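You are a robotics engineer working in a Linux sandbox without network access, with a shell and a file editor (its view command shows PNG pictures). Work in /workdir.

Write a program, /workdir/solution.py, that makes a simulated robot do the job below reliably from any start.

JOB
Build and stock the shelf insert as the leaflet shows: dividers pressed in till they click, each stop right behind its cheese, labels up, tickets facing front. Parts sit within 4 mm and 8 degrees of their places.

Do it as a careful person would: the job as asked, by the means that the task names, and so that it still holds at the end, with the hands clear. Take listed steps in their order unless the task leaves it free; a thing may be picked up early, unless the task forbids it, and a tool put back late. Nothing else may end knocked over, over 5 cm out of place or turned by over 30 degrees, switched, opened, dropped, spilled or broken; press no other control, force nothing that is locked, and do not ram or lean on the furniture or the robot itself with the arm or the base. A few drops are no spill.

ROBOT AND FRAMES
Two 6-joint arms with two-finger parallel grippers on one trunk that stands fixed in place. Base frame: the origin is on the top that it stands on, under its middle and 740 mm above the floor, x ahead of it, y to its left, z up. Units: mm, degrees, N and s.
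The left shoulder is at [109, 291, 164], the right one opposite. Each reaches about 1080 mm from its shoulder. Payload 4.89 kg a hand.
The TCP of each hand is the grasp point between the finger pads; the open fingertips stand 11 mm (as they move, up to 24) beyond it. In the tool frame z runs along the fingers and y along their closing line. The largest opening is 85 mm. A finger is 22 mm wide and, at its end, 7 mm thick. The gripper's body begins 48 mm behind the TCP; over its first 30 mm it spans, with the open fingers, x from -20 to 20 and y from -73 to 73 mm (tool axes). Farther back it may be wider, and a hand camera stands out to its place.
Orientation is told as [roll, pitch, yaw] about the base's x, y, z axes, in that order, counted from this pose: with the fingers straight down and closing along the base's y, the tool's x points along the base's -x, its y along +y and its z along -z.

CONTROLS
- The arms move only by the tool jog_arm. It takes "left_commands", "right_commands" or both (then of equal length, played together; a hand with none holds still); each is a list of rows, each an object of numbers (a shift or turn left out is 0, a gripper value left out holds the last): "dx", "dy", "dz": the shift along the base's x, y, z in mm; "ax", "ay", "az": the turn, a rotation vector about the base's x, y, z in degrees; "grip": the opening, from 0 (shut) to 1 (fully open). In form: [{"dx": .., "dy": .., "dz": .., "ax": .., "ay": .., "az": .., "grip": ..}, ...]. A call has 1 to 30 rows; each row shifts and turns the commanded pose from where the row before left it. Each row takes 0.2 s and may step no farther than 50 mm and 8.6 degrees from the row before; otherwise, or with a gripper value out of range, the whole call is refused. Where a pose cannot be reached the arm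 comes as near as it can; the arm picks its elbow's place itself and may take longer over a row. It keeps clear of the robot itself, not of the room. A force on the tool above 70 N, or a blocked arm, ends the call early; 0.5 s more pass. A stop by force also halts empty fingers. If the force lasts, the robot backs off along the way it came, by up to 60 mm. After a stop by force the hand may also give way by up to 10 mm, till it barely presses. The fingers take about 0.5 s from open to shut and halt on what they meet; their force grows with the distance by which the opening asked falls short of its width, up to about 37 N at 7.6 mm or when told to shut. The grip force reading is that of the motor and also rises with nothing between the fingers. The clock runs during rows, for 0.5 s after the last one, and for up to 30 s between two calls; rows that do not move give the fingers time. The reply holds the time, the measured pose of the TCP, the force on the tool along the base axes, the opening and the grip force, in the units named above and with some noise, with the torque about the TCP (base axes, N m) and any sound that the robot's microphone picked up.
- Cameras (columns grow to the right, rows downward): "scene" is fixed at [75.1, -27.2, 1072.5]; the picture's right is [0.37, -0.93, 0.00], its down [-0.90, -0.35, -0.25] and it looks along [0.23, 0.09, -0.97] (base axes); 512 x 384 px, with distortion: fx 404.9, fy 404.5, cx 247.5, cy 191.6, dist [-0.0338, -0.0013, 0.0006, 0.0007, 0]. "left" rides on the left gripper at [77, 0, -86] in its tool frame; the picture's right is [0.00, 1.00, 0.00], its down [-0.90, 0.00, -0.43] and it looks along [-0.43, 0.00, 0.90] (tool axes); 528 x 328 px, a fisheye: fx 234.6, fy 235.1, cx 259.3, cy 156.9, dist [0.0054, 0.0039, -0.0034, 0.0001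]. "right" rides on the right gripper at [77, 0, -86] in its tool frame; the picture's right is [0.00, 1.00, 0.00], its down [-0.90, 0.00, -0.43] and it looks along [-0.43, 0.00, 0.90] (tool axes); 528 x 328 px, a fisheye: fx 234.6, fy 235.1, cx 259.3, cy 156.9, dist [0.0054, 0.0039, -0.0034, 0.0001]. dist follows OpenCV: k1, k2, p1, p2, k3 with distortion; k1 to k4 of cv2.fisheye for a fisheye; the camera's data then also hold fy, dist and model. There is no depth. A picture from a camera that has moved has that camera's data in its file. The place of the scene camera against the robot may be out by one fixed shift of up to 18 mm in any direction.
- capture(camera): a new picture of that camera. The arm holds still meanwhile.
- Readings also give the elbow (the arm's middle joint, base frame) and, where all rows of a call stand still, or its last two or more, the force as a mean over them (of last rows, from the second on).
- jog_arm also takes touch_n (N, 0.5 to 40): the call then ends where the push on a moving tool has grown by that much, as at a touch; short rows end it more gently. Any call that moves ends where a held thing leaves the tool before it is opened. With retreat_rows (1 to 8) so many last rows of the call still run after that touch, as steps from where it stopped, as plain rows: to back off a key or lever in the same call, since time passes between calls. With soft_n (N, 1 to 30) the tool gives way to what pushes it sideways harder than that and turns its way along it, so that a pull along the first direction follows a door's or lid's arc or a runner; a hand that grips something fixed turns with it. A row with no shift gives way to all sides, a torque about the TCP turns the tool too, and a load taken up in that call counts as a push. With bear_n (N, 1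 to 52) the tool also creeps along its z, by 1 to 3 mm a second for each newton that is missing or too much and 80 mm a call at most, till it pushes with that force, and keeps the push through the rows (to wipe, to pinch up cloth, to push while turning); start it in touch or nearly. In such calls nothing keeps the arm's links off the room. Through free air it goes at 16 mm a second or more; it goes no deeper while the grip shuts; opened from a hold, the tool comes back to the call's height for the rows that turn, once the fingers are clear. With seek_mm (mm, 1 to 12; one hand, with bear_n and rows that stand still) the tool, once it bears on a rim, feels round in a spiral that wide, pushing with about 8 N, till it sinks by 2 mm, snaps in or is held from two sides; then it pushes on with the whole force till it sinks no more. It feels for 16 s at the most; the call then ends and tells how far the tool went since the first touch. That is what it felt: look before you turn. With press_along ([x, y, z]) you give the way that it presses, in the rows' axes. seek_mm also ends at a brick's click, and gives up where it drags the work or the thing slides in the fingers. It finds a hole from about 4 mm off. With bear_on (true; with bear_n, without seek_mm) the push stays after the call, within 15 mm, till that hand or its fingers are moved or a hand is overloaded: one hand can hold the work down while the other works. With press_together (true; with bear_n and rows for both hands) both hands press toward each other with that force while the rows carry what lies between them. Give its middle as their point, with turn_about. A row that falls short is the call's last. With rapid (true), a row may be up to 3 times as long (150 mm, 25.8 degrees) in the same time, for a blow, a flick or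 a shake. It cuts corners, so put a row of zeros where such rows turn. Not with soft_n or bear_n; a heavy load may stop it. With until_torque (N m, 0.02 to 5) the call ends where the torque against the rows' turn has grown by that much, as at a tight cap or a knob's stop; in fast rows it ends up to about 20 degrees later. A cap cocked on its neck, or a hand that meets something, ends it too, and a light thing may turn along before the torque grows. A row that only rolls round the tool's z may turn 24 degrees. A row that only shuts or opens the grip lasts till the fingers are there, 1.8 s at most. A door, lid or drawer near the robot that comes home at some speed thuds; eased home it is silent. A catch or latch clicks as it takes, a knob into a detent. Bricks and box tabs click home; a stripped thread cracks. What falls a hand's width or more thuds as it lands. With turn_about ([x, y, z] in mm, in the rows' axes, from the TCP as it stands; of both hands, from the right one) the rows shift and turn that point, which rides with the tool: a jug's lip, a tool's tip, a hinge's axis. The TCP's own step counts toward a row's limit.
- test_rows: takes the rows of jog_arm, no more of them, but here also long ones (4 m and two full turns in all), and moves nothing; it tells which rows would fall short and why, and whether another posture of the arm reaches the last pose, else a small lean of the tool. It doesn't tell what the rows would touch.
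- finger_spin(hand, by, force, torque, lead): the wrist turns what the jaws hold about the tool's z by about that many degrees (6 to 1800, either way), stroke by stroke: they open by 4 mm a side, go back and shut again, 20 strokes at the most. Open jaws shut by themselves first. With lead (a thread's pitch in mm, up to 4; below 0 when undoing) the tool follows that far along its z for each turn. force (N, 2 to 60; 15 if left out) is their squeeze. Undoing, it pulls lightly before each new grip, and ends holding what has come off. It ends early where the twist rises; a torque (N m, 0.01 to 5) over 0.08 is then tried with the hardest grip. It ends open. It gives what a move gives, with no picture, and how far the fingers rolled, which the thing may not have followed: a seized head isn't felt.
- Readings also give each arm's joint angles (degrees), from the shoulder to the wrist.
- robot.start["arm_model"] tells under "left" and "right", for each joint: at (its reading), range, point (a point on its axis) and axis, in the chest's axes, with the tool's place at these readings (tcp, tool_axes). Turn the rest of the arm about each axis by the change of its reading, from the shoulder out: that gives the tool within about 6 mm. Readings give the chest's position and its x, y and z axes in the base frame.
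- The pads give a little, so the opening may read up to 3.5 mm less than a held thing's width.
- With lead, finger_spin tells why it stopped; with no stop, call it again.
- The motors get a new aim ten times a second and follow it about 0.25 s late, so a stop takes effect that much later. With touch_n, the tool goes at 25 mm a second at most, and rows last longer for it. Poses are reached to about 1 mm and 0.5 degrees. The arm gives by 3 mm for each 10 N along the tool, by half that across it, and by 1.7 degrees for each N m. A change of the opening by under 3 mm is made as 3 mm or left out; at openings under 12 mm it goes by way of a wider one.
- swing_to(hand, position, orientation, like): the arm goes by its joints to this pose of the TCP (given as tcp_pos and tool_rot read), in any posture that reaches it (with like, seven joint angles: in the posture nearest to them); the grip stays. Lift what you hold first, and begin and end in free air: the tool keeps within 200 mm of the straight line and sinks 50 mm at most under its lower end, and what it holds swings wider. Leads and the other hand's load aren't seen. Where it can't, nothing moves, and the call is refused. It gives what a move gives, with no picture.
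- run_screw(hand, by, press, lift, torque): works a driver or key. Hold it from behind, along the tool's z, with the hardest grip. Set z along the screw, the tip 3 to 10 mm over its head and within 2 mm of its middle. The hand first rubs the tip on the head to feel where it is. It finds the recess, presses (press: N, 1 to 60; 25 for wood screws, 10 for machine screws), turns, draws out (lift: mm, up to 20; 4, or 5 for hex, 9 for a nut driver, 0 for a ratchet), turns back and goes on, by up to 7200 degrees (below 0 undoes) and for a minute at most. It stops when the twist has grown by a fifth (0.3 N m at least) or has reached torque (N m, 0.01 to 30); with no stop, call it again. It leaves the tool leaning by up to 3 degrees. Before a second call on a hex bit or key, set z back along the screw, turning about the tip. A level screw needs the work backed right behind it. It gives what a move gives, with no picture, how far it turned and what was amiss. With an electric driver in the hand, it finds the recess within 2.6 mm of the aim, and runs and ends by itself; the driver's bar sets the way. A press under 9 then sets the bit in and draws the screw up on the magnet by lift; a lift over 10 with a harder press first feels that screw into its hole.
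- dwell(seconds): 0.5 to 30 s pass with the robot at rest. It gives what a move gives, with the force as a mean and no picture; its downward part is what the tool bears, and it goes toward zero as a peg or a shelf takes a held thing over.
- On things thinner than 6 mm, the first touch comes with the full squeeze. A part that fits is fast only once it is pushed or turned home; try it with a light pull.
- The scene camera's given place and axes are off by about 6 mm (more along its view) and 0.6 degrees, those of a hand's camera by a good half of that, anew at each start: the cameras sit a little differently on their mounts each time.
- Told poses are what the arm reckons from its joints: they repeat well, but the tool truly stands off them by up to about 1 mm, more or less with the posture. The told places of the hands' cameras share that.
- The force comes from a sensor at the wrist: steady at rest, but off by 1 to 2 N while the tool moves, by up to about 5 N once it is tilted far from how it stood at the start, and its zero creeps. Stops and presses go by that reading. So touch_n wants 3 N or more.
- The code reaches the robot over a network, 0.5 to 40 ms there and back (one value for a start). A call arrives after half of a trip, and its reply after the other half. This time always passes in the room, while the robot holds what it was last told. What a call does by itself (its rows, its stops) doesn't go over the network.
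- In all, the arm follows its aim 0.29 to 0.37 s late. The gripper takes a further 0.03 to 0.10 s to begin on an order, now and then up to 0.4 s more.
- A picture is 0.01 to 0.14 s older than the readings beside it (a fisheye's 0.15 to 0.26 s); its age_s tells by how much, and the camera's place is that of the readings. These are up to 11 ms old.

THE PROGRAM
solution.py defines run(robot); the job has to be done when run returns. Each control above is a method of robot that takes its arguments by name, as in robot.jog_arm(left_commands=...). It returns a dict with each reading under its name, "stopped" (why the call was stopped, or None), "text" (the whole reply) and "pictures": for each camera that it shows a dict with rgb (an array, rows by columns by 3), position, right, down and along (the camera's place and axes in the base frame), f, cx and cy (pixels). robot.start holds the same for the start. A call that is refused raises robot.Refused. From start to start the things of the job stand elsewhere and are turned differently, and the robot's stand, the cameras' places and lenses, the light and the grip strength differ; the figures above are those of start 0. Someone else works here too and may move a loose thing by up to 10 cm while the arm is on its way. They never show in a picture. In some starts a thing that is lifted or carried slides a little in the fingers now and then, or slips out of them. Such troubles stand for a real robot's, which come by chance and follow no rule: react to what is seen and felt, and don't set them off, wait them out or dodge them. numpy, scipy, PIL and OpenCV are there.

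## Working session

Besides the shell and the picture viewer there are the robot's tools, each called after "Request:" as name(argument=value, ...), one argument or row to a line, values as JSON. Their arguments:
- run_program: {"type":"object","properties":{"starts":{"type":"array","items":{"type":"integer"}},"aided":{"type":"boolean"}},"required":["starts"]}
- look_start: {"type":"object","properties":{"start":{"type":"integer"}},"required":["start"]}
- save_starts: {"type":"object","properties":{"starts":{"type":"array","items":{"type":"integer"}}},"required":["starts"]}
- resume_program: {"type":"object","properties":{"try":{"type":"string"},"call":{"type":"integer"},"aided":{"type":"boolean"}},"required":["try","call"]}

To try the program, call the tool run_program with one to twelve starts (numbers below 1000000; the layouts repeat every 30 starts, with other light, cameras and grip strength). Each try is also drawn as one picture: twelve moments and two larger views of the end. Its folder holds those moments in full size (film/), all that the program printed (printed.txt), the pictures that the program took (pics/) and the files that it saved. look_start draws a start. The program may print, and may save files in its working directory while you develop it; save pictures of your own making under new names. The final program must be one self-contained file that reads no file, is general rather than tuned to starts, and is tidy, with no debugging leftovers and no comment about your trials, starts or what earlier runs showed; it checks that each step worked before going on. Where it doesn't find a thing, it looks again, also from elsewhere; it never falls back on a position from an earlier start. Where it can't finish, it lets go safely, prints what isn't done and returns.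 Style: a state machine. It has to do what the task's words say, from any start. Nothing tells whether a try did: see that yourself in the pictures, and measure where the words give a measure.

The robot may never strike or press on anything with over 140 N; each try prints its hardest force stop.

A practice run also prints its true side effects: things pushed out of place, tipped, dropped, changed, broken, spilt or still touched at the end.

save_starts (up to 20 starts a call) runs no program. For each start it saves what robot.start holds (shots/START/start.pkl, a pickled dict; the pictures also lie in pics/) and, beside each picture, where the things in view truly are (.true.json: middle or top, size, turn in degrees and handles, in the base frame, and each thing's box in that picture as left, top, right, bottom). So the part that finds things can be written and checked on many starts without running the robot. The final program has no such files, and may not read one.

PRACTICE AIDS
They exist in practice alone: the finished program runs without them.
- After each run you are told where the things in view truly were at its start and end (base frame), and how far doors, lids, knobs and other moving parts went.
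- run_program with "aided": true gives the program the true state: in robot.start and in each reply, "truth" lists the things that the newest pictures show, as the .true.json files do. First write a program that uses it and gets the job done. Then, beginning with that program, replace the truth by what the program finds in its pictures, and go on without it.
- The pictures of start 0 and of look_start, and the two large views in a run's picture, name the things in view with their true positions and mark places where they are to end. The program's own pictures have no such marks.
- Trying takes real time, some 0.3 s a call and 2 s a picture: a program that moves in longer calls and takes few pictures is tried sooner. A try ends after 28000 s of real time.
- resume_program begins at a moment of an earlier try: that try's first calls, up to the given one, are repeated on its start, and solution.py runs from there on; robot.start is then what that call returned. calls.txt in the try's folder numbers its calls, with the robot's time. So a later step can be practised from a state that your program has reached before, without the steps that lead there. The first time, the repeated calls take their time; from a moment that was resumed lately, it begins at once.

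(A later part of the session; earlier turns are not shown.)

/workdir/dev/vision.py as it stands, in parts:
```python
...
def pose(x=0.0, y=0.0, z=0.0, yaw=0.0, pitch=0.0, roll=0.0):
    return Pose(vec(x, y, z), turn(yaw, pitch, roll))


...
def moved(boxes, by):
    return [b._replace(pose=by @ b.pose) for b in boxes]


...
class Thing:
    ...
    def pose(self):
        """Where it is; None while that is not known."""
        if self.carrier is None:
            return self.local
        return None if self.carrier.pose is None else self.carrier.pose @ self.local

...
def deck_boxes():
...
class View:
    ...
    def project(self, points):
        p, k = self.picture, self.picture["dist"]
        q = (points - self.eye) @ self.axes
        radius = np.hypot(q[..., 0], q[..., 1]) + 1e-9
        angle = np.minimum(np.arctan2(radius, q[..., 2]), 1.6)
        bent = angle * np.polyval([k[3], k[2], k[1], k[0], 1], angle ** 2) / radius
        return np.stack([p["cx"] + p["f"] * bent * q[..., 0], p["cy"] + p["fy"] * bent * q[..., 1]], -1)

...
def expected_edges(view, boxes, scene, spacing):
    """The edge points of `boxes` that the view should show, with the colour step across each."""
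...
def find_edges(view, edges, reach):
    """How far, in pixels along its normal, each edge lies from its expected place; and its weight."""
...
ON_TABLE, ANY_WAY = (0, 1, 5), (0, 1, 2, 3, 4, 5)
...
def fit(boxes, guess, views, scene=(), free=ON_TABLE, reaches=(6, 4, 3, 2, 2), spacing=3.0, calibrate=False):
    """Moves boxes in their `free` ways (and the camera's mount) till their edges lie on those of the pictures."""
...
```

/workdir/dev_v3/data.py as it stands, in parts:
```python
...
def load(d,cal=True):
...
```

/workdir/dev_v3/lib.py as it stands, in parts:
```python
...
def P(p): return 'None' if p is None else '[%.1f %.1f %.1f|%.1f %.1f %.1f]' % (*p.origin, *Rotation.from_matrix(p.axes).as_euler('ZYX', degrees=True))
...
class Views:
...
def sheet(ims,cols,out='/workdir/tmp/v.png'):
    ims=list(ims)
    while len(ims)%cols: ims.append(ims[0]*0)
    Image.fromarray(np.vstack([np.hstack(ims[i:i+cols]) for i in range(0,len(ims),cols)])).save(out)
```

```bash
cd /workdir && grep -v '^   look' runs/019_start32/log.txt | cut -c1-220 | sed -n 1,140p
```

```text
## clear  cpu 0
   jog l 5  [449.6 447.6 349.6|0.0 -0.1 0.0] w 85.2 0.0 F [0.4, -0.1, -0.4] t 1.6 
   jog r 5  [449.6 -79.8 350.3|-0.1 -0.1 -0.0] w 85.2 0.2 F [0.1, 0.5, -0.4] t 3.2 
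   jog l 3  [449.9 447.5 330.0|-0.1 -0.1 -0.0] w 85.2 0.1 F [-0.1, 0.1, 0.0] t 4.5 
   jog l 7  [473.2 493.1 349.9|28.4 0.0 -0.2] w 85.2 0.2 F [-0.1, -0.4, -0.4] t 6.5 
   jog l 30  [-338.7 753.8 329.5|154.8 0.3 0.0] w 85.2 0.0 F [0.3, 0.0, -0.4] t 13.1 
   jog l 2  [-338.4 754.0 329.4|154.8 0.2 0.2] w 85.2 0.0 F [0.3, -0.4, -0.6] t 14.1 
## survey  cpu 0
   jog r 15  [380.3 100.3 350.4|90.0 0.1 0.1] w 85.2 0.1 F [0.2, -0.3, 0.4] t 17.8 
   jog r 7  [380.2 -70.0 350.1|90.0 0.1 0.1] w 85.2 0.1 F [-0.1, 0.0, 0.3] t 19.9 
   jog r 7  [380.3 -239.7 349.8|90.0 0.1 0.1] w 85.2 0.0 F [-0.3, 0.0, 0.2] t 22.0 
   jog r 7  [380.2 -409.9 349.9|90.0 0.1 0.1] w 85.2 0.0 F [0.3, 0.0, 0.6] t 24.1 
spot deck [348.8 -138.8 0.0|-0.4 0.0 0.0] 0.61 3812
   jog r 12  [369.2 -138.6 145.2|89.5 -0.0 0.1] w 85.2 0.0 F [-0.7, -0.5, -0.1] t 30.7 
   jog r 15  [369.2 -138.6 144.9|-0.4 -0.1 -0.0] w 85.2 0.0 F [-0.3, -0.4, 0.2] t 34.4 
   jog r 15  [369.3 -138.6 144.8|-90.5 0.0 -0.1] w 85.2 0.0 F [-0.4, -0.4, -0.1] t 38.1 
calibrate [344.5 -139.9 0.0|0.0 0.0 0.0] 0.875396568762587 [-0.16  0.52 -4.74  0.04  0.56 -0.2 ]
spot leaflet [669.1 -175.5 0.0|3.2 0.0 0.0] 0.57 1529
spot divider rack [199.5 95.5 0.0|19.8 0.0 0.0] 0.89 1703
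spot tag rack [454.8 160.3 0.0|4.3 0.0 0.0] 0.8 2127
spot pesto [256.4 -552.9 0.0|70.6 0.0 0.0] 0.84 166
spot havarti [422.1 -421.2 0.0|45.5 0.0 0.0] 0.94 211
spot colby [153.8 -265.8 0.0|74.4 0.0 0.0] 0.71 499
## read  cpu 20
lanes ['pesto', 'havarti', 'colby'] [0.39 0.64]
   jog r 7  [368.4 -138.8 330.0|-90.5 -0.1 -0.1] w 85.2 0.0 F [0.2, 0.4, -0.3] t 56.5 
   jog r 12  [473.9 -493.3 350.2|-28.2 0.1 -0.1] w 85.2 0.1 F [0.0, -0.1, -0.2] t 59.5 
   jog r 30  [-337.6 -754.3 328.9|-154.8 -0.0 -0.1] w 85.2 0.0 F [0.3, -0.4, 0.4] t 67.0 
   jog r 2  [-338.5 -754.3 329.1|-154.8 -0.0 -0.1] w 85.2 0.1 F [0.2, -0.3, 0.0] t 68.8 
   jog l 30  [487.3 477.1 347.2|25.6 -0.2 0.1] w 85.2 0.0 F [0.0, 0.2, -0.5] t 75.5 
   jog l 6  [473.4 347.2 348.9|8.5 0.1 -0.0] w 85.2 0.0 F [0.1, -0.2, -0.2] t 77.3 
   jog l 18  [343.6 -139.5 299.8|0.2 0.0 0.2] w 85.2 0.2 F [0.2, 0.1, -0.3] t 81.5 
   jog l 15  [344.3 -248.0 319.3|-89.8 0.2 0.3] w 85.2 0.2 F [0.1, 0.2, -0.3] t 85.2 
   jog l 9  [344.1 4.0 318.9|-89.9 0.2 -0.2] w 85.2 0.1 F [-0.1, -0.8, 0.1] t 87.7 
   jog l 8  [364.7 -139.5 144.6|-89.9 0.0 0.0] w 85.2 0.1 F [-0.2, 0.1, 0.1] t 90.0 
   jog l 15  [364.7 -139.6 144.3|0.1 0.0 0.0] w 85.2 0.0 F [-0.2, 0.0, 0.0] t 93.7 
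   jog l 15  [364.6 -139.6 144.6|89.9 0.1 0.1] w 85.2 0.1 F [-0.1, -0.1, -0.4] t 97.4 
calibrate [344.6 -140.6 0.0|-0.1 0.0 0.0] 0.7673746067502727 [ 0.38 -2.6   0.87 -0.29  0.13  0.07]
## choose  cpu 21
## approach divider cpu 21
plan divider left [218.9 41.9 51.9|19.8 0.0 0.0] steps 0 cost 0.0 width 4.7 [0.0 0.0 45.9|0.0 0.0 0.0]
   jog l 13  [218.9 42.2 121.1|19.9 0.2 0.1] w 21.6 0.1 F [0.8, -1.6, -0.1] t 101.6 
   jog l 3  [218.7 42.3 122.2|19.9 0.2 0.1] w 21.6 0.1 F [0.3, -0.9, -0.1] t 102.8 
   jog l 3 {'touch_n': 10} [218.8 42.3 122.2|19.9 0.2 0.1] w 21.6 0.1 F [0.1, -1.1, 0.2] t 104.1 
refit divider rack [-0.4 -1.2 0.0|-0.2 0.0 0.0] 0.81 515
   jog l 3 {'touch_n': 10} [218.2 40.5 88.2|19.4 0.2 0.1] w 21.6 0.1 F [-0.4, -0.2, 0.1] t 106.6 
refit divider rack [-0.0 -0.1 0.0|-0.1 0.0 0.0] 0.66 464
## grasp divider cpu 22
   jog l 4 {'touch_n': 8} [218.2 40.5 52.1|19.4 0.2 0.1] w 21.6 0.1 F [0.2, -0.1, 0.1] t 109.3 
   jog l 3  [218.2 40.5 52.1|19.4 0.2 0.1] w 4.0 23.3 F [-0.5, -0.4, 0.6] t 110.7 
take True 4.0
   jog l 3  [218.4 40.8 67.0|19.4 0.2 0.1] w 4.0 23.6 F [0.2, -0.1, -1.0] t 111.9 
   jog l 4  [217.9 40.0 142.3|19.4 0.2 0.1] w 4.0 23.0 F [0.2, 0.3, -0.7] t 113.4 
## carry divider cpu 22
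   jog l 10  [355.3 -237.1 142.6|0.0 0.0 0.0] w 4.0 23.5 F [-0.3, 0.5, -0.5] t 116.0 
   jog l 3  [355.3 -236.8 113.3|0.0 0.0 0.0] w 4.0 23.3 F [-0.3, -0.4, -0.2] t 117.2 
refit deck [0.2 1.8 0.0|-0.2 0.0 0.0] 0.56 1001
hold [1.0 -1.0 -0.0|0.0 0.0 0.0] 0.96 156
## insert divider cpu 22
   jog l 4  [354.5 -234.4 86.2|-0.5 0.0 0.0] w 4.0 22.8 F [-0.5, 0.0, -0.2] t 118.9 
   jog l 15 {'touch_n': 5} [354.2 -234.4 64.6|-0.5 0.0 0.0] w 4.0 23.6 F [0.2, -0.6, 0.6] t 121.5 stopped in row 10 (left hand): the force on the tool changed by as much as was asked; the commanded pose now lies on the r
at [-0.0 -0.5 11.5|-0.2 -0.2 -0.0]
   jog l 4  [361.4 -229.0 90.0|0.0 0.4 -0.1] w 4.0 22.9 F [-0.3, -0.2, -0.4] t 122.9 
   jog l 15 {'touch_n': 5} [361.2 -229.2 64.8|-0.0 0.2 -0.1] w 4.0 23.8 F [0.1, -0.1, 0.9] t 125.8 stopped in row 12 (left hand): the force on the tool changed by as much as was asked; the commanded pose now lies on the 
at [-0.2 -0.4 0.7|0.3 0.0 -0.1]
   jog l 4 {'bear_n': 15} [361.4 -229.2 64.7|0.0 0.2 0.0] w 4.0 23.2 F [-2.8, 3.3, 15.1] t 127.3 
   jog l 4  [361.4 -229.1 64.7|0.0 0.2 -0.3] w 4.0 23.5 F [-2.2, -1.0, 7.5] t 128.7 
   jog l 7 {'touch_n': 5} [361.5 -229.0 64.7|0.0 0.3 -0.1] w 4.0 23.4 F [-0.1, -0.3, 1.7] t 129.7 stopped in row 2 (left hand): the force on the tool changed by as much as was asked; the commanded pose now lies on the ro
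at [-0.0 -0.2 0.6|0.3 0.1 -0.1]
   jog l 4  [354.3 -232.9 68.2|-0.5 0.3 0.0] w 4.0 23.3 F [0.4, 0.1, -0.5] t 131.1 
   jog l 8 {'touch_n': 5} [354.6 -233.3 64.5|-0.5 0.3 -0.1] w 4.0 23.3 F [-0.4, 0.1, 0.0] t 132.5 stopped in row 4 (left hand): the force on the tool changed by as much as was asked; the commanded pose now lies on the ro
at [0.1 0.5 10.8|-0.2 0.1 -0.1]
   jog l 4  [354.2 -234.2 68.5|-0.5 0.3 0.0] w 4.0 23.0 F [0.2, 0.0, -0.6] t 133.9 
   jog l 9 {'touch_n': 5} [354.3 -234.3 64.5|-0.5 0.3 0.0] w 4.0 22.9 F [0.1, 0.1, 0.0] t 135.3 stopped in row 4 (left hand): the force on the tool changed by as much as was asked; the commanded pose now lies on the row'
at [-0.2 0.5 10.8|-0.2 0.1 -0.0]
   jog l 4  [354.6 -233.3 68.7|-0.5 0.3 -0.1] w 4.0 23.3 F [0.0, -0.5, -0.5] t 136.7 
   jog l 9 {'touch_n': 5} [354.7 -233.4 64.5|-0.5 0.3 0.0] w 4.0 23.6 F [-0.1, -0.1, 0.2] t 138.1 stopped in row 4 (left hand): the force on the tool changed by as much as was asked; the commanded pose now lies on the ro
at [0.2 -0.4 10.8|-0.2 0.1 -0.0]
   jog l 4  [355.5 -233.7 68.3|-0.0 0.2 0.5] w 4.0 23.3 F [0.0, 0.1, -0.9] t 139.5 
   jog l 9 {'touch_n': 5} [355.7 -234.1 64.6|-0.0 0.2 0.5] w 4.0 23.6 F [-0.1, 0.6, 0.4] t 140.9 stopped in row 4 (left hand): the force on the tool changed by as much as was asked; the commanded pose now lies on the row
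at [-0.1 0.2 10.9|0.3 0.0 0.5]
   jog l 4  [353.2 -234.3 68.3|-0.0 -0.1 -0.1] w 4.0 23.7 F [0.0, -0.4, -0.9] t 142.3 
   jog l 9 {'touch_n': 5} [352.4 -234.0 64.6|-0.0 -0.1 -0.1] w 4.0 22.8 F [0.2, -0.1, 0.4] t 143.5 stopped in row 4 (left hand): the force on the tool changed by as much as was asked; the commanded pose now lies on the r
at [-0.4 -0.2 10.9|0.3 -0.3 -0.1]
   jog l 4  [355.7 -233.1 68.6|-0.4 0.3 -0.0] w 4.0 23.7 F [-0.4, -0.2, -0.9] t 144.9 
   jog l 9 {'touch_n': 5} [355.9 -233.3 64.5|-0.4 0.3 -0.0] w 4.0 23.3 F [-0.4, 0.0, 0.4] t 146.2 stopped in row 4 (left hand): the force on the tool changed by as much as was asked; the commanded pose now lies on the ro
at [0.0 -0.3 10.8|-0.1 0.1 -0.0]
   jog l 4  [352.7 -234.3 68.5|-0.4 0.3 -0.0] w 4.0 23.0 F [-0.2, 0.3, -0.5] t 147.7 
   jog l 9 {'touch_n': 5} [353.1 -234.4 64.5|-0.4 0.3 -0.0] w 4.0 23.2 F [0.2, -0.1, 0.5] t 149.0 stopped in row 4 (left hand): the force on the tool changed by as much as was asked; the commanded pose now lies on the ro
at [0.0 0.4 10.8|-0.1 0.1 -0.0]
   jog l 4  [355.8 -235.3 68.8|-0.4 0.3 -0.0] w 4.0 23.3 F [0.1, -0.1, -0.9] t 150.4 
   jog l 9 {'touch_n': 5} [355.9 -234.5 64.5|-0.4 0.3 -0.0] w 4.0 23.5 F [0.0, -0.1, 0.5] t 151.8 stopped in row 4 (left hand): the force on the tool changed by as much as was asked; the commanded pose now lies on the ro
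at [0.0 0.3 10.8|-0.1 0.1 -0.0]
   jog l 4  [352.7 -233.9 68.3|-0.4 -0.2 -0.2] w 4.0 23.2 F [0.6, -0.4, -0.5] t 153.2 
   jog l 9 {'touch_n': 5} [353.0 -233.2 64.7|-0.4 -0.1 -0.2] w 4.0 23.7 F [0.6, -0.3, 0.2] t 154.5 stopped in row 4 (left hand): the force on the tool changed by as much as was asked; the commanded pose now lies on the r
at [0.2 -0.4 11.0|-0.1 -0.3 -0.2]
   jog l 4  [354.4 -235.6 68.6|0.1 0.3 0.0] w 4.0 23.7 F [-0.1, -0.2, -0.8] t 155.9 
   jog l 9 {'touch_n': 5} [354.7 -235.9 64.5|0.1 0.2 0.0] w 4.0 23.7 F [0.3, 0.2, -0.1] t 157.3 stopped in row 4 (left hand): the force on the tool changed by as much as was asked; the commanded pose now lies on the row'
at [0.3 -0.3 10.8|0.4 0.0 -0.0]
   jog l 4  [353.7 -231.7 68.5|-0.2 0.4 -0.2] w 4.0 23.8 F [-0.5, -2.4, -0.9] t 158.7 
   jog l 9 {'touch_n': 5} [354.1 -232.1 64.4|-0.4 0.3 -0.1] w 4.0 23.6 F [-0.2, -0.4, 1.5] t 160.0 stopped in row 4 (left hand): the force on the tool changed by as much as was asked; the commanded pose now lies on the r
at [-0.4 -0.0 10.7|-0.1 0.1 -0.1]
   jog l 4  [356.9 -232.9 68.1|-0.4 0.3 -0.0] w 4.0 23.3 F [-0.2, -0.4, -0.4] t 161.4 
   jog l 8 {'touch_n': 5} [357.0 -234.1 64.6|-0.4 0.3 -0.0] w 4.0 23.5 F [0.0, -0.6, 0.1] t 162.8 stopped in row 4 (left hand): the force on the tool changed by as much as was asked; the commanded pose now lies on the ro
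at [-0.3 -0.2 10.9|-0.1 0.1 -0.0]
   jog l 4  [351.3 -233.4 68.1|-0.4 0.3 -0.0] w 4.0 23.4 F [1.0, -0.5, -0.5] t 164.2 
   jog l 8 {'touch_n': 5} [351.8 -233.6 64.2|-0.4 0.3 -0.0] w 4.0 23.1 F [0.3, -0.4, 0.3] t 165.6 stopped in row 4 (left hand): the force on the tool changed by as much as was asked; the commanded pose now lies on the ro
at [0.1 0.3 10.5|-0.1 0.1 -0.0]
   jog l 4  [358.5 -233.6 68.3|0.1 0.1 0.4] w 4.0 23.7 F [-0.1, -0.3, -0.5] t 167.0 
   jog l 9 {'touch_n': 5} [358.5 -233.7 64.1|0.1 0.2 0.4] w 4.0 23.3 F [0.3, 0.0, -0.3] t 168.4 stopped in row 4 (left hand): the force on the tool changed by as much as was asked; the commanded pose now lies on the row'
at [-0.1 0.5 10.4|0.4 0.0 0.4]
   jog l 4  [350.6 -234.4 68.3|-0.4 -0.1 -0.2] w 4.0 23.3 F [0.2, -0.3, -0.5] t 169.8 
   jog l 9 {'touch_n': 5} [350.9 -234.4 64.3|-0.5 0.2 -0.2] w 4.0 23.7 F [0.3, -0.5, 0.2] t 171.3 stopped in row 5 (left hand): the force on the tool changed by as much as was asked; the commanded pose now lies on the ro
at [0.7 -0.7 10.6|-0.2 0.0 -0.2]
## carry divider cpu 22
   jog l 4  [350.4 -234.0 142.5|-0.5 0.2 -0.2] w 4.0 23.4 F [0.7, -0.3, -0.8] t 172.7 
   jog l 3  [353.5 -233.8 142.3|-0.5 0.2 -0.2] w 4.0 23.5 F [-0.2, -0.4, -0.6] t 173.9 
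   jog l 3  [354.1 -233.3 113.6|-0.5 0.2 -0.2] w 4.0 23.7 F [0.2, -0.5, 0.0] t 175.2 
refit deck [-2.3 -0.9 0.0|-0.9 0.0 0.0] 0.55 997
hold [0.2 -0.3 0.0|0.0 0.0 0.0] 0.99 198
## insert divider cpu 22
   jog l 4  [350.7 -234.5 86.4|-1.0 0.2 -0.3] w 4.0 23.2 F [-0.2, 0.1, -0.1] t 176.8 
   jog l 15 {'touch_n': 5} [350.8 -234.9 64.2|-1.0 0.1 -0.3] w 4.0 23.4 F [0.3, -0.4, 1.0] t 179.5 stopped in row 10 (left hand): the force on the tool changed by as much as was asked; the commanded pose now lies on the 
at [0.5 -0.5 10.5|0.2 -0.1 -0.3]
   jog l 4  [356.8 -229.0 90.7|-1.5 -0.1 0.1] w 4.0 23.4 F [0.2, -0.8, -0.5] t 180.9 
   jog l 15 {'touch_n': 5} [356.9 -229.6 64.1|-1.5 -0.1 0.1] w 4.0 23.1 F [-0.2, -0.4, 1.8] t 183.7 stopped in row 12 (left hand): the force on the tool changed by as much as was asked; the commanded pose now lies on the
at [-0.3 0.2 -0.6|-0.3 -0.3 0.1]
   jog l 4 {'bear_n': 15} [356.9 -229.6 64.1|-1.5 -0.1 -0.1] w 4.0 23.4 F [-2.5, 1.1, 13.4] t 185.1 
   jog l 4  [357.1 -230.0 64.1|-1.1 0.0 0.1] w 4.0 23.1 F [-2.1, -0.7, 7.3] t 186.6 
   jog l 6 {'touch_n': 5} [357.1 -229.9 64.1|-1.1 0.0 0.1] w 4.0 23.9 F [-0.1, 0.0, 1.2] t 187.6 stopped in row 2 (left hand): the force on the tool changed by as much as was asked; the commanded pose now lies on the row
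at [-0.2 -0.0 -0.6|0.1 -0.2 0.1]
   jog l 4  [351.4 -234.1 68.1|-1.0 0.5 0.2] w 4.0 23.4 F [0.4, 0.3, -0.3] t 189.0 
   jog l 9 {'touch_n': 5} [350.9 -234.3 64.1|-1.0 0.2 0.2] w 4.0 23.4 F [0.0, 0.1, 0.5] t 190.4 stopped in row 4 (left hand): the force on the tool changed by as much as was asked; the commanded pose now lies on the row'
at [0.5 0.5 11.0|0.2 0.0 0.2]
   jog l 4  [350.6 -235.0 68.2|-1.5 0.6 0.3] w 4.0 23.2 F [0.6, -0.4, -0.6] t 191.8 
   jog l 9 {'touch_n': 5} [350.2 -235.0 64.1|-1.5 0.5 0.3] w 4.0 23.2 F [0.0, -0.6, 0.6] t 193.2 stopped in row 4 (left hand): the force on the tool changed by as much as was asked; the commanded pose now lies on the row
at [-0.4 0.8 11.0|-0.3 0.3 0.3]
   jog l 4  [350.4 -234.0 68.3|-1.0 0.2 -0.3] w 4.0 23.5 F [0.1, -0.3, -0.6] t 194.6 
   jog l 9 {'touch_n': 5} [350.8 -233.9 64.0|-1.0 0.2 -0.3] w 4.0 23.5 F [0.0, -0.5, 0.5] t 195.9 stopped in row 4 (left hand): the force on the tool changed by as much as was asked; the commanded pose now lies on the ro
at [0.4 -0.4 10.9|0.2 0.0 -0.3]
```

```bash
cd /workdir && cat dev/lib.py dev/views.py; grep -n 'look\|refit\|^hold\|calibrate' runs/019_start32/log.txt | head -60; python3 - <<'E'
import json,glob
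for f in glob.glob('/workdir/shots/2/pics/*scene*.true.json'):
    d=json.load(open(f))
    for t in (d if isinstance(d,list) else d.get('things',d)):
        s=json.dumps(t)
        if 'deck' in s or 'base' in s or 'rack' in s: print(s[:300])
E
```

```text
import os
os.environ['OMP_NUM_THREADS']='1'; os.environ['OPENBLAS_NUM_THREADS']='1'
import sys,glob,pickle,json,re,time
from PIL import Image
def log(*a): pass
def P(p): return 'None' if p is None else '[%.1f %.1f %.1f|%.1f %.1f %.1f]' % (*p.origin, *Rotation.from_matrix(p.axes).as_euler('ZYX', degrees=True))
for _f in ('vision','parts','arm','job'): exec(compile(open('/workdir/dev/'+_f+'.py').read(),'/workdir/dev/'+_f+'.py','exec'))
np.set_printoptions(precision=2,suppress=True,linewidth=200)
import warnings; warnings.filterwarnings('ignore')
def rundir(d): return d if d.startswith('/') else sorted(glob.glob('/workdir/runs/'+d+'*'),key=len)[0]
class Views:
    def __init__(s,d): s.S=pickle.load(open(rundir(d)+'/views.pkl','rb')); s.cams={}
    def __len__(s): return len(s.S)
    def __getitem__(me,i):
        s=me.S[i]; c=me.cams.setdefault(s['hand'],Camera()); c.mount=s['mount']; c.wood=s['wood']
        p=dict(s['pic']); p['rgb']=cv2.imdecode(p['rgb'],1); hp=Pose(*s['pose'])
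        v=View(p,c,moved(gripper_boxes(s['opening']),hp)); v.hand=hp; v.side=s['hand']; v.opening=s['opening']; v.index=i; return v
def mkpart(n): return Divider() if n=='divider' else Stop() if n=='stop' else Ticket(n.split()[0]) if 'ticket' in n else Cheese(n)
def cases(d):
    C=pickle.load(open(rundir(d)+'/cases.pkl','rb')); V=Views(d)
    for i,c in enumerate(C):
        c['scene']=[Box(Pose(*p),h,k) for p,h,k in c['scene']]; c['pose']=Pose(*c['pose']); c['V']=V; c['part']=mkpart(c['name']); c['id']=os.path.basename(rundir(d)).replace('_start','/')+':%d'%i
    return C
def crop(v,part,p,size=260,scene=(),text='',span=150):
    """picture round a part, with its outline drawn; the top edge / label in red"""
    m=p.at(*part.middle); c=v.project(m[None])[0]; r=span/2*v.picture['f']/np.linalg.norm(m-v.eye); s=size/(2*r)
    M=np.array([[s,0,size/2-s*c[0]],[0,s,size/2-s*c[1]]]); im=cv2.warpAffine(np.ascontiguousarray(v.picture['rgb']),M,(size,size),flags=cv2.INTER_CUBIC)
    L=outline(part.boxes,2.5); W=p.origin+L@p.axes.T; ok=v.sees(W,moved(part.boxes,p))
    for q,l in zip(v.project(W[ok]),L[ok]):
        u=np.rint(s*(q-c)+size/2).astype(int)
        if 0<=u.min() and u.max()<size-1: im[u[1]:u[1]+2,u[0]:u[0]+1]=(255,0,0) if l[2]>part.size[2]-0.5 else (0,255,0)
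    cv2.putText(im,text,(2,11),0,0.38,(255,255,0),1); return im
def sheet(ims,cols,out='/workdir/tmp/v.png'):
    ims=list(ims)
    while len(ims)%cols: ims.append(ims[0]*0)
    Image.fromarray(np.vstack([np.hstack(ims[i:i+cols]) for i in range(0,len(ims),cols)])).save(out)
from lib import *
V=Views(sys.argv[1]); idx=eval(sys.argv[2]); sc=float(sys.argv[3]) if len(sys.argv)>3 else 1; cols=int(sys.argv[4]) if len(sys.argv)>4 else 3
cr=eval(sys.argv[5]) if len(sys.argv)>5 else (0,528,0,328)
ims=[]
for i in idx:
    im=cv2.resize(np.ascontiguousarray(V[i].picture['rgb'][cr[2]:cr[3],cr[0]:cr[1]]),None,fx=sc,fy=sc,interpolation=cv2.INTER_CUBIC); cv2.putText(im,str(i),(5,15),0,0.5,(255,255,0),1); ims.append(im)
sheet(ims,cols)
10:   look 0 r
12:   look 1 r
14:   look 2 r
16:   look 3 r
19:   look 4 r
21:   look 5 r
23:   look 6 r
24:calibrate [344.5 -139.9 0.0|0.0 0.0 0.0] 0.875396568762587 [-0.16  0.52 -4.74  0.04  0.56 -0.2 ]
41:   look 7 l
43:   look 8 l
45:   look 9 l
47:   look 10 l
49:   look 11 l
50:calibrate [344.6 -140.6 0.0|-0.1 0.0 0.0] 0.7673746067502727 [ 0.38 -2.6   0.87 -0.29  0.13  0.07]
57:   look 12 l
58:refit divider rack [-0.4 -1.2 0.0|-0.2 0.0 0.0] 0.81 515
60:   look 13 l
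61:refit divider rack [-0.0 -0.1 0.0|-0.1 0.0 0.0] 0.66 464
71:   look 14 l
72:refit deck [0.2 1.8 0.0|-0.2 0.0 0.0] 0.56 1001
73:hold [1.0 -1.0 -0.0|0.0 0.0 0.0] 0.96 156
134:   look 15 l
135:refit deck [-2.3 -0.9 0.0|-0.9 0.0 0.0] 0.55 997
136:hold [0.2 -0.3 0.0|0.0 0.0 0.0] 0.99 198
197:   look 16 l
198:refit deck [-1.4 0.2 0.0|-0.6 0.0 0.0] 0.56 998
199:hold [-0.2 0.4 0.0|0.0 0.0 0.0] 0.99 180
260:   look 17 l
261:refit deck [-2.1 -0.3 0.0|-0.7 0.0 0.0] 0.55 998
262:hold [-0.2 -0.3 0.0|0.0 0.0 0.0] 0.99 198
323:   look 18 l
324:refit deck [-1.8 0.3 0.0|-0.8 0.0 0.0] 0.55 997
325:hold [0.4 0.2 -0.0|0.0 0.0 0.0] 0.99 175
386:   look 19 l
387:refit deck [-2.4 -0.6 0.0|-0.8 0.0 0.0] 0.55 997
388:hold [-0.2 0.1 -0.0|0.0 0.0 0.0] 1.0 185
449:   look 20 l
450:refit deck [-2.6 -0.1 0.0|-1.0 0.0 0.0] 0.55 1001
451:hold [0.0 0.0 0.0|0.0 0.0 0.0] 0.99 186
512:   look 21 l
513:refit deck [-2.6 -0.4 0.0|-1.1 0.0 0.0] 0.54 996
514:hold [0.0 -0.1 0.0|0.0 0.0 0.0] 1.0 190
575:   look 22 l
576:refit deck [-2.8 -0.3 0.0|-1.0 0.0 0.0] 0.55 998
577:hold [-0.4 -0.1 0.0|0.0 0.0 0.0] 0.99 195
638:   look 23 l
639:refit deck [-2.6 -0.4 0.0|-0.9 0.0 0.0] 0.55 998
640:hold [0.2 -0.1 0.0|0.0 0.0 0.0] 0.99 194
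701:   look 24 l
702:refit deck [-2.6 0.2 0.0|-0.9 0.0 0.0] 0.55 997
703:hold [-0.2 0.1 0.0|0.0 0.0 0.0] 0.99 193
764:   look 25 l
765:refit deck [-2.3 -0.2 0.0|-1.1 0.0 0.0] 0.55 997
766:hold [0.2 -0.1 0.0|0.0 0.0 0.0] 0.99 188
827:   look 26 l
828:refit deck [-2.4 0.1 0.0|-0.9 0.0 0.0] 0.56 998
829:hold [-0.2 0.2 -0.0|0.0 0.0 0.0] 0.99 194
890:   look 27 l
891:refit deck [-2.9 -0.0 0.0|-1.0 0.0 0.0] 0.54 995
892:hold [-0.2 -0.5 0.0|0.0 0.0 0.0] 0.93 216
{"name": "shelf deck", "centre": [344.0, -140.0, 13.0], "size": [216.0, 176.0, 26.0], "yaw": -90.0, "tilt": 0, "foot_top_z": [0.0, 26.0], "box": [189, 199, 292, 256]}
{"name": "tag rack", "centre": [454.0, 160.0, 9.0], "size": [210.0, 84.0, 17.0], "yaw": -86.0, "tilt": 0, "foot_top_z": [0.0, 17.0], "box": [231, 162, 285, 194]}
```

```bash
cd /workdir/dev && cat > t30.py <<'E'
from lib import *
V=Views(sys.argv[1]); idx=eval(sys.argv[2]); deck=pose(*eval(sys.argv[3])); sc=2.0
ims=[]
for i in idx:
    v=V[i]; im=cv2.resize(np.ascontiguousarray(v.picture['rgb']),None,fx=sc,fy=sc,interpolation=cv2.INTER_CUBIC)
    e=expected_edges(v,moved(deck_boxes(),deck),[],3.0)
    off,w=find_edges(v,e,3)
    for q,o,ww in zip(v.project(e.points),off,w):
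        u=np.rint(sc*q+(sc-1)/2).astype(int); im[u[1],u[0]]=(0,255,0) if abs(o)<1 and ww>0.5 else (255,0,0)
    cv2.putText(im,str(i),(5,15),0,0.5,(255,255,0),1); ims.append(im)
sheet(ims,int(sys.argv[4]))
E
python3 t30.py 019_start32 "[9,10,11,14]" "(344.6,-140.6,0,-0.1)" 2
```

```text
(no output)
```

View /workdir/tmp/v.png

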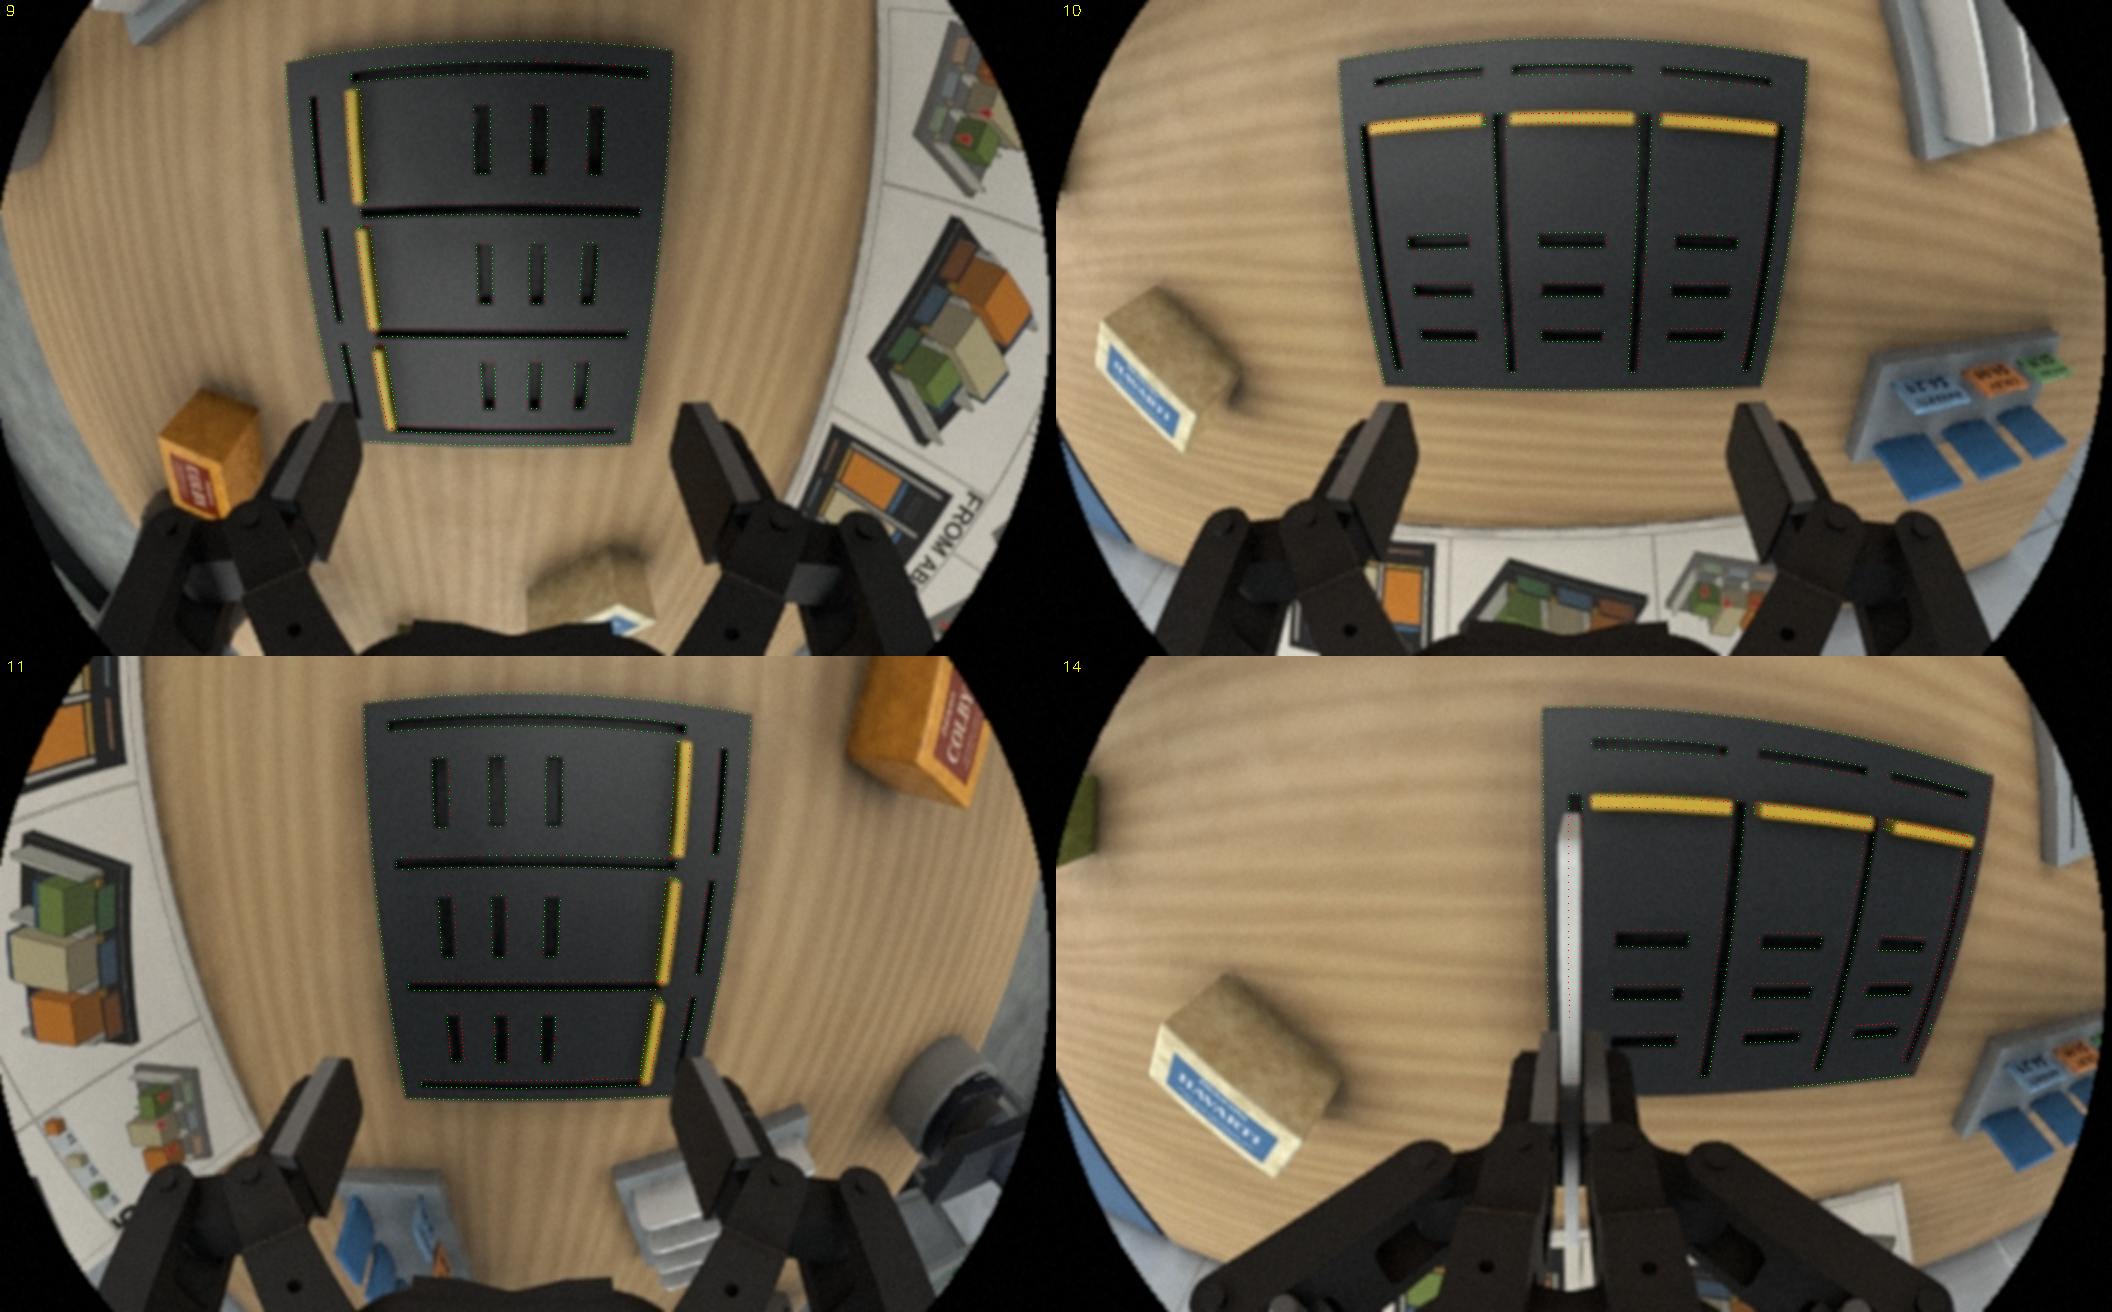

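```bash
cd /workdir/dev && grep -h '^calibrate' ../runs/01[789]*/log.txt | awk '{print $7}' | cut -c1-4 | tr '\n' ' '; echo; cat > t31.py <<'E'
from lib import *
V=Views(sys.argv[1]); vs=[V[i] for i in eval(sys.argv[2])]; deck=pose(*eval(sys.argv[3])); cam=vs[0].camera
print(vs[0].picture['f'],vs[0].picture['fy'],vs[0].picture['cx'],vs[0].picture['cy'],vs[0].picture['dist'])
for reaches in [(12,8,5,3,2,2),(12,12,8,8,5,5,3,3,2,2,2,2),(12,8,5,3,2,2)+(2,)*10,(12,8,5,3,2,2)+(3,)*10]:
    cam.mount=np.zeros(6)
    m=fit(deck_boxes(),deck,vs,[],ON_TABLE,reaches,3.0,True); print(P(m.pose),round(m.share,3),cam.mount)
    m2=fit(deck_boxes(),m.pose,[V[14]],[]); print('   ',P(m2.pose),m2.share)
E
python3 t31.py 019_start32 "[7,8,9,10,11]" "(344.5,-139.9,0,0)"
```

```text
0.90 0.85 0.77 0.88 0.72 0.83 0.84 0.86 0.79 0.85 0.81 0.83 0.78 0.78 0.83 0.88 0.82 0.80 0.75 0.88 0.69 0.78 0.70 0.81 0.84 0.78 0.74 0.77 0.85 0.89 0.76 0.87 0.84 0.77 0.87 0.76 0.76 0.80 0.89 0.76 0.78 0.77 0.87 0.74 0.80 0.89 
234.6 235.1 259.3 156.9 [ 0.01  0.   -0.    0.  ]
[344.6 -140.6 0.0|-0.1 0.0 0.0] 0.768 [ 0.33 -2.61  0.87 -0.29  0.15  0.06]
    [344.8 -138.8 0.0|-0.3 0.0 0.0] 0.5235226969670164
[344.6 -140.6 0.0|-0.1 0.0 0.0] 0.767 [ 0.33 -2.59  0.87 -0.28  0.15  0.06]
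    [344.8 -138.8 0.0|-0.3 0.0 0.0] 0.5235617741805199
[344.6 -140.6 0.0|-0.1 0.0 0.0] 0.767 [ 0.33 -2.58  0.87 -0.28  0.15  0.06]
    [344.8 -138.8 0.0|-0.3 0.0 0.0] 0.523498283045125
[344.5 -140.6 0.0|-0.1 0.0 0.0] 0.779 [ 0.51 -3.04  1.   -0.36  0.11  0.03]
    [344.8 -138.8 0.0|-0.3 0.0 0.0] 0.5239979114875944
```

```bash
cd /workdir/dev && cat > t32.py <<'E'
from lib import *
for d in sorted(glob.glob('/workdir/runs/01[89]*')):
    V=Views(d)
    for i in (0,7):
        p=V.S[i]['pic']; print(d[-11:],V.S[i]['hand'],p['f'],p['fy'],p['cx'],p['cy'],list(p['dist']),V.S[i]['mount'])
E
python3 t32.py; cat ../start0/pics/000_left.json | head -50
```

```text
018_start11 right 234.6 235.1 259.3 156.9 [np.float64(0.0054), np.float64(0.0039), np.float64(-0.0034), np.float64(0.0001)] [ 0.76 -4.1   5.53 -0.13  0.37  0.14]
018_start11 left 234.6 235.1 259.3 156.9 [np.float64(0.0054), np.float64(0.0039), np.float64(-0.0034), np.float64(0.0001)] [-1.3   3.06 -4.35 -0.02  0.03  0.23]
018_start21 right 234.6 235.1 259.3 156.9 [np.float64(0.0054), np.float64(0.0039), np.float64(-0.0034), np.float64(0.0001)] [ -0.47  -1.57 -12.42  -0.2    0.18   0.02]
018_start21 left 234.6 235.1 259.3 156.9 [np.float64(0.0054), np.float64(0.0039), np.float64(-0.0034), np.float64(0.0001)] [-1.27  2.18 -5.5  -0.37  0.1   0.26]
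018_start26 right 234.6 235.1 259.3 156.9 [np.float64(0.0054), np.float64(0.0039), np.float64(-0.0034), np.float64(0.0001)] [-1.05  1.36 -3.53  0.35  0.21 -0.4 ]
018_start26 left 234.6 235.1 259.3 156.9 [np.float64(0.0054), np.float64(0.0039), np.float64(-0.0034), np.float64(0.0001)] [-0.77 -1.21 -5.08 -0.21  0.11 -0.4 ]
018_start27 right 234.6 235.1 259.3 156.9 [np.float64(0.0054), np.float64(0.0039), np.float64(-0.0034), np.float64(0.0001)] [-0.19 -3.32  1.24 -0.55  0.    0.11]
018_start27 left 234.6 235.1 259.3 156.9 [np.float64(0.0054), np.float64(0.0039), np.float64(-0.0034), np.float64(0.0001)] [-0.24  3.06  1.33 -0.11 -0.54  0.07]
018_start28 right 234.6 235.1 259.3 156.9 [np.float64(0.0054), np.float64(0.0039), np.float64(-0.0034), np.float64(0.0001)] [ 0.29 -1.1  -2.62 -0.25  0.08 -0.07]
018_start28 left 234.6 235.1 259.3 156.9 [np.float64(0.0054), np.float64(0.0039), np.float64(-0.0034), np.float64(0.0001)] [-0.47  1.13 -0.42 -0.02  0.13 -0.21]
018_start30 right 234.6 235.1 259.3 156.9 [np.float64(0.0054), np.float64(0.0039), np.float64(-0.0034), np.float64(0.0001)] [-0.42  3.33 -1.66  0.08 -0.09 -0.73]
018_start30 left 234.6 235.1 259.3 156.9 [np.float64(0.0054), np.float64(0.0039), np.float64(-0.0034), np.float64(0.0001)] [ 2.81  0.4  -2.06 -0.14 -0.19  0.36]
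018_start46 right 234.6 235.1 259.3 156.9 [np.float64(0.0054), np.float64(0.0039), np.float64(-0.0034), np.float64(0.0001)] [ 4.84  4.86 -3.18 -0.4  -0.11 -0.08]
018_start46 left 234.6 235.1 259.3 156.9 [np.float64(0.0054), np.float64(0.0039), np.float64(-0.0034), np.float64(0.0001)] [-0.51  1.72 -4.25 -0.16  0.29 -0.27]
018_start55 right 234.6 235.1 259.3 156.9 [np.float64(0.0054), np.float64(0.0039), np.float64(-0.0034), np.float64(0.0001)] [ 0.47  0.19  1.84 -0.11  0.17 -0.15]
018_start55 left 234.6 235.1 259.3 156.9 [np.float64(0.0054), np.float64(0.0039), np.float64(-0.0034), np.float64(0.0001)] [ 0.69  3.12 -0.5   0.06  0.16 -0.09]
019_start26 right 234.6 235.1 259.3 156.9 [np.float64(0.0054), np.float64(0.0039), np.float64(-0.0034), np.float64(0.0001)] [-1.05  1.48 -3.56  0.36  0.22 -0.41]
019_start26 left 234.6 235.1 259.3 156.9 [np.float64(0.0054), np.float64(0.0039), np.float64(-0.0034), np.float64(0.0001)] [-1.11 -0.66 -5.17 -0.13  0.17 -0.41]
019_start31 right 234.6 235.1 259.3 156.9 [np.float64(0.0054), np.float64(0.0039), np.float64(-0.0034), np.float64(0.0001)] [ 3.66 -1.65 -0.97 -0.08  0.45 -0.07]
019_start31 left 234.6 235.1 259.3 156.9 [np.float64(0.0054), np.float64(0.0039), np.float64(-0.0034), np.float64(0.0001)] [-0.1   1.68 -1.69  0.    0.37 -0.23]
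019_start32 right 234.6 235.1 259.3 156.9 [np.float64(0.0054), np.float64(0.0039), np.float64(-0.0034), np.float64(0.0001)] [-0.16  0.52 -4.74  0.04  0.56 -0.2 ]
019_start32 left 234.6 235.1 259.3 156.9 [np.float64(0.0054), np.float64(0.0039), np.float64(-0.0034), np.float64(0.0001)] [ 0.38 -2.6   0.87 -0.29  0.13  0.07]
019_start33 right 234.6 235.1 259.3 156.9 [np.float64(0.0054), np.float64(0.0039), np.float64(-0.0034), np.float64(0.0001)] [ 1.32 -4.1  -8.1  -0.05  0.32  0.09]
019_start33 left 234.6 235.1 259.3 156.9 [np.float64(0.0054), np.float64(0.0039), np.float64(-0.0034), np.float64(0.0001)] [-2.11  3.32 -0.66 -0.37  0.15 -0.4 ]
019_start34 right 234.6 235.1 259.3 156.9 [np.float64(0.0054), np.float64(0.0039), np.float64(-0.0034), np.float64(0.0001)] [ 3.61  0.42  3.75 -0.25  0.44 -0.5 ]
019_start34 left 234.6 235.1 259.3 156.9 [np.float64(0.0054), np.float64(0.0039), np.float64(-0.0034), np.float64(0.0001)] [ 0.52  4.45 -5.68  0.09  0.16 -0.09]
019_start35 right 234.6 235.1 259.3 156.9 [np.float64(0.0054), np.float64(0.0039), np.float64(-0.0034), np.float64(0.0001)] [ 1.3   0.65 -2.59  0.1   0.14  0.12]
019_start35 left 234.6 235.1 259.3 156.9 [np.float64(0.0054), np.float64(0.0039), np.float64(-0.0034), np.float64(0.0001)] [ 0.51 -1.76  4.54  0.12  0.53  0.03]
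019_start36 right 234.6 235.1 259.3 156.9 [np.float64(0.0054), np.float64(0.0039), np.float64(-0.0034), np.float64(0.0001)] [ 1.75  0.3  -3.35  0.09  0.36 -0.23]
019_start36 left 234.6 235.1 259.3 156.9 [np.float64(0.0054), np.float64(0.0039), np.float64(-0.0034), np.float64(0.0001)] [ 2.58  0.15  0.92  0.23 -0.64 -0.01]
019_start37 right 234.6 235.1 259.3 156.9 [np.float64(0.0054), np.float64(0.0039), np.float64(-0.0034), np.float64(0.0001)] [ 4.82 -0.78 -2.95 -0.11  0.43 -0.26]
019_start37 left 234.6 235.1 259.3 156.9 [np.float64(0.0054), np.float64(0.0039), np.float64(-0.0034), np.float64(0.0001)] [-3.63  0.84  7.03 -0.25  0.19 -0.35]
{"position": [377.5, 426.4, 366.1], "right": [-0.0009, 1.0, -0.0006], "down": [0.9018, 0.0011, 0.4323], "along": [0.4323, -0.0002, -0.9018], "f": 234.6, "cx": 259.3, "cy": 156.9, "fy": 235.1, "dist": [0.0054, 0.0039, -0.0034, 0.0001], "model": "fisheye", "age_s": 0.219}
```

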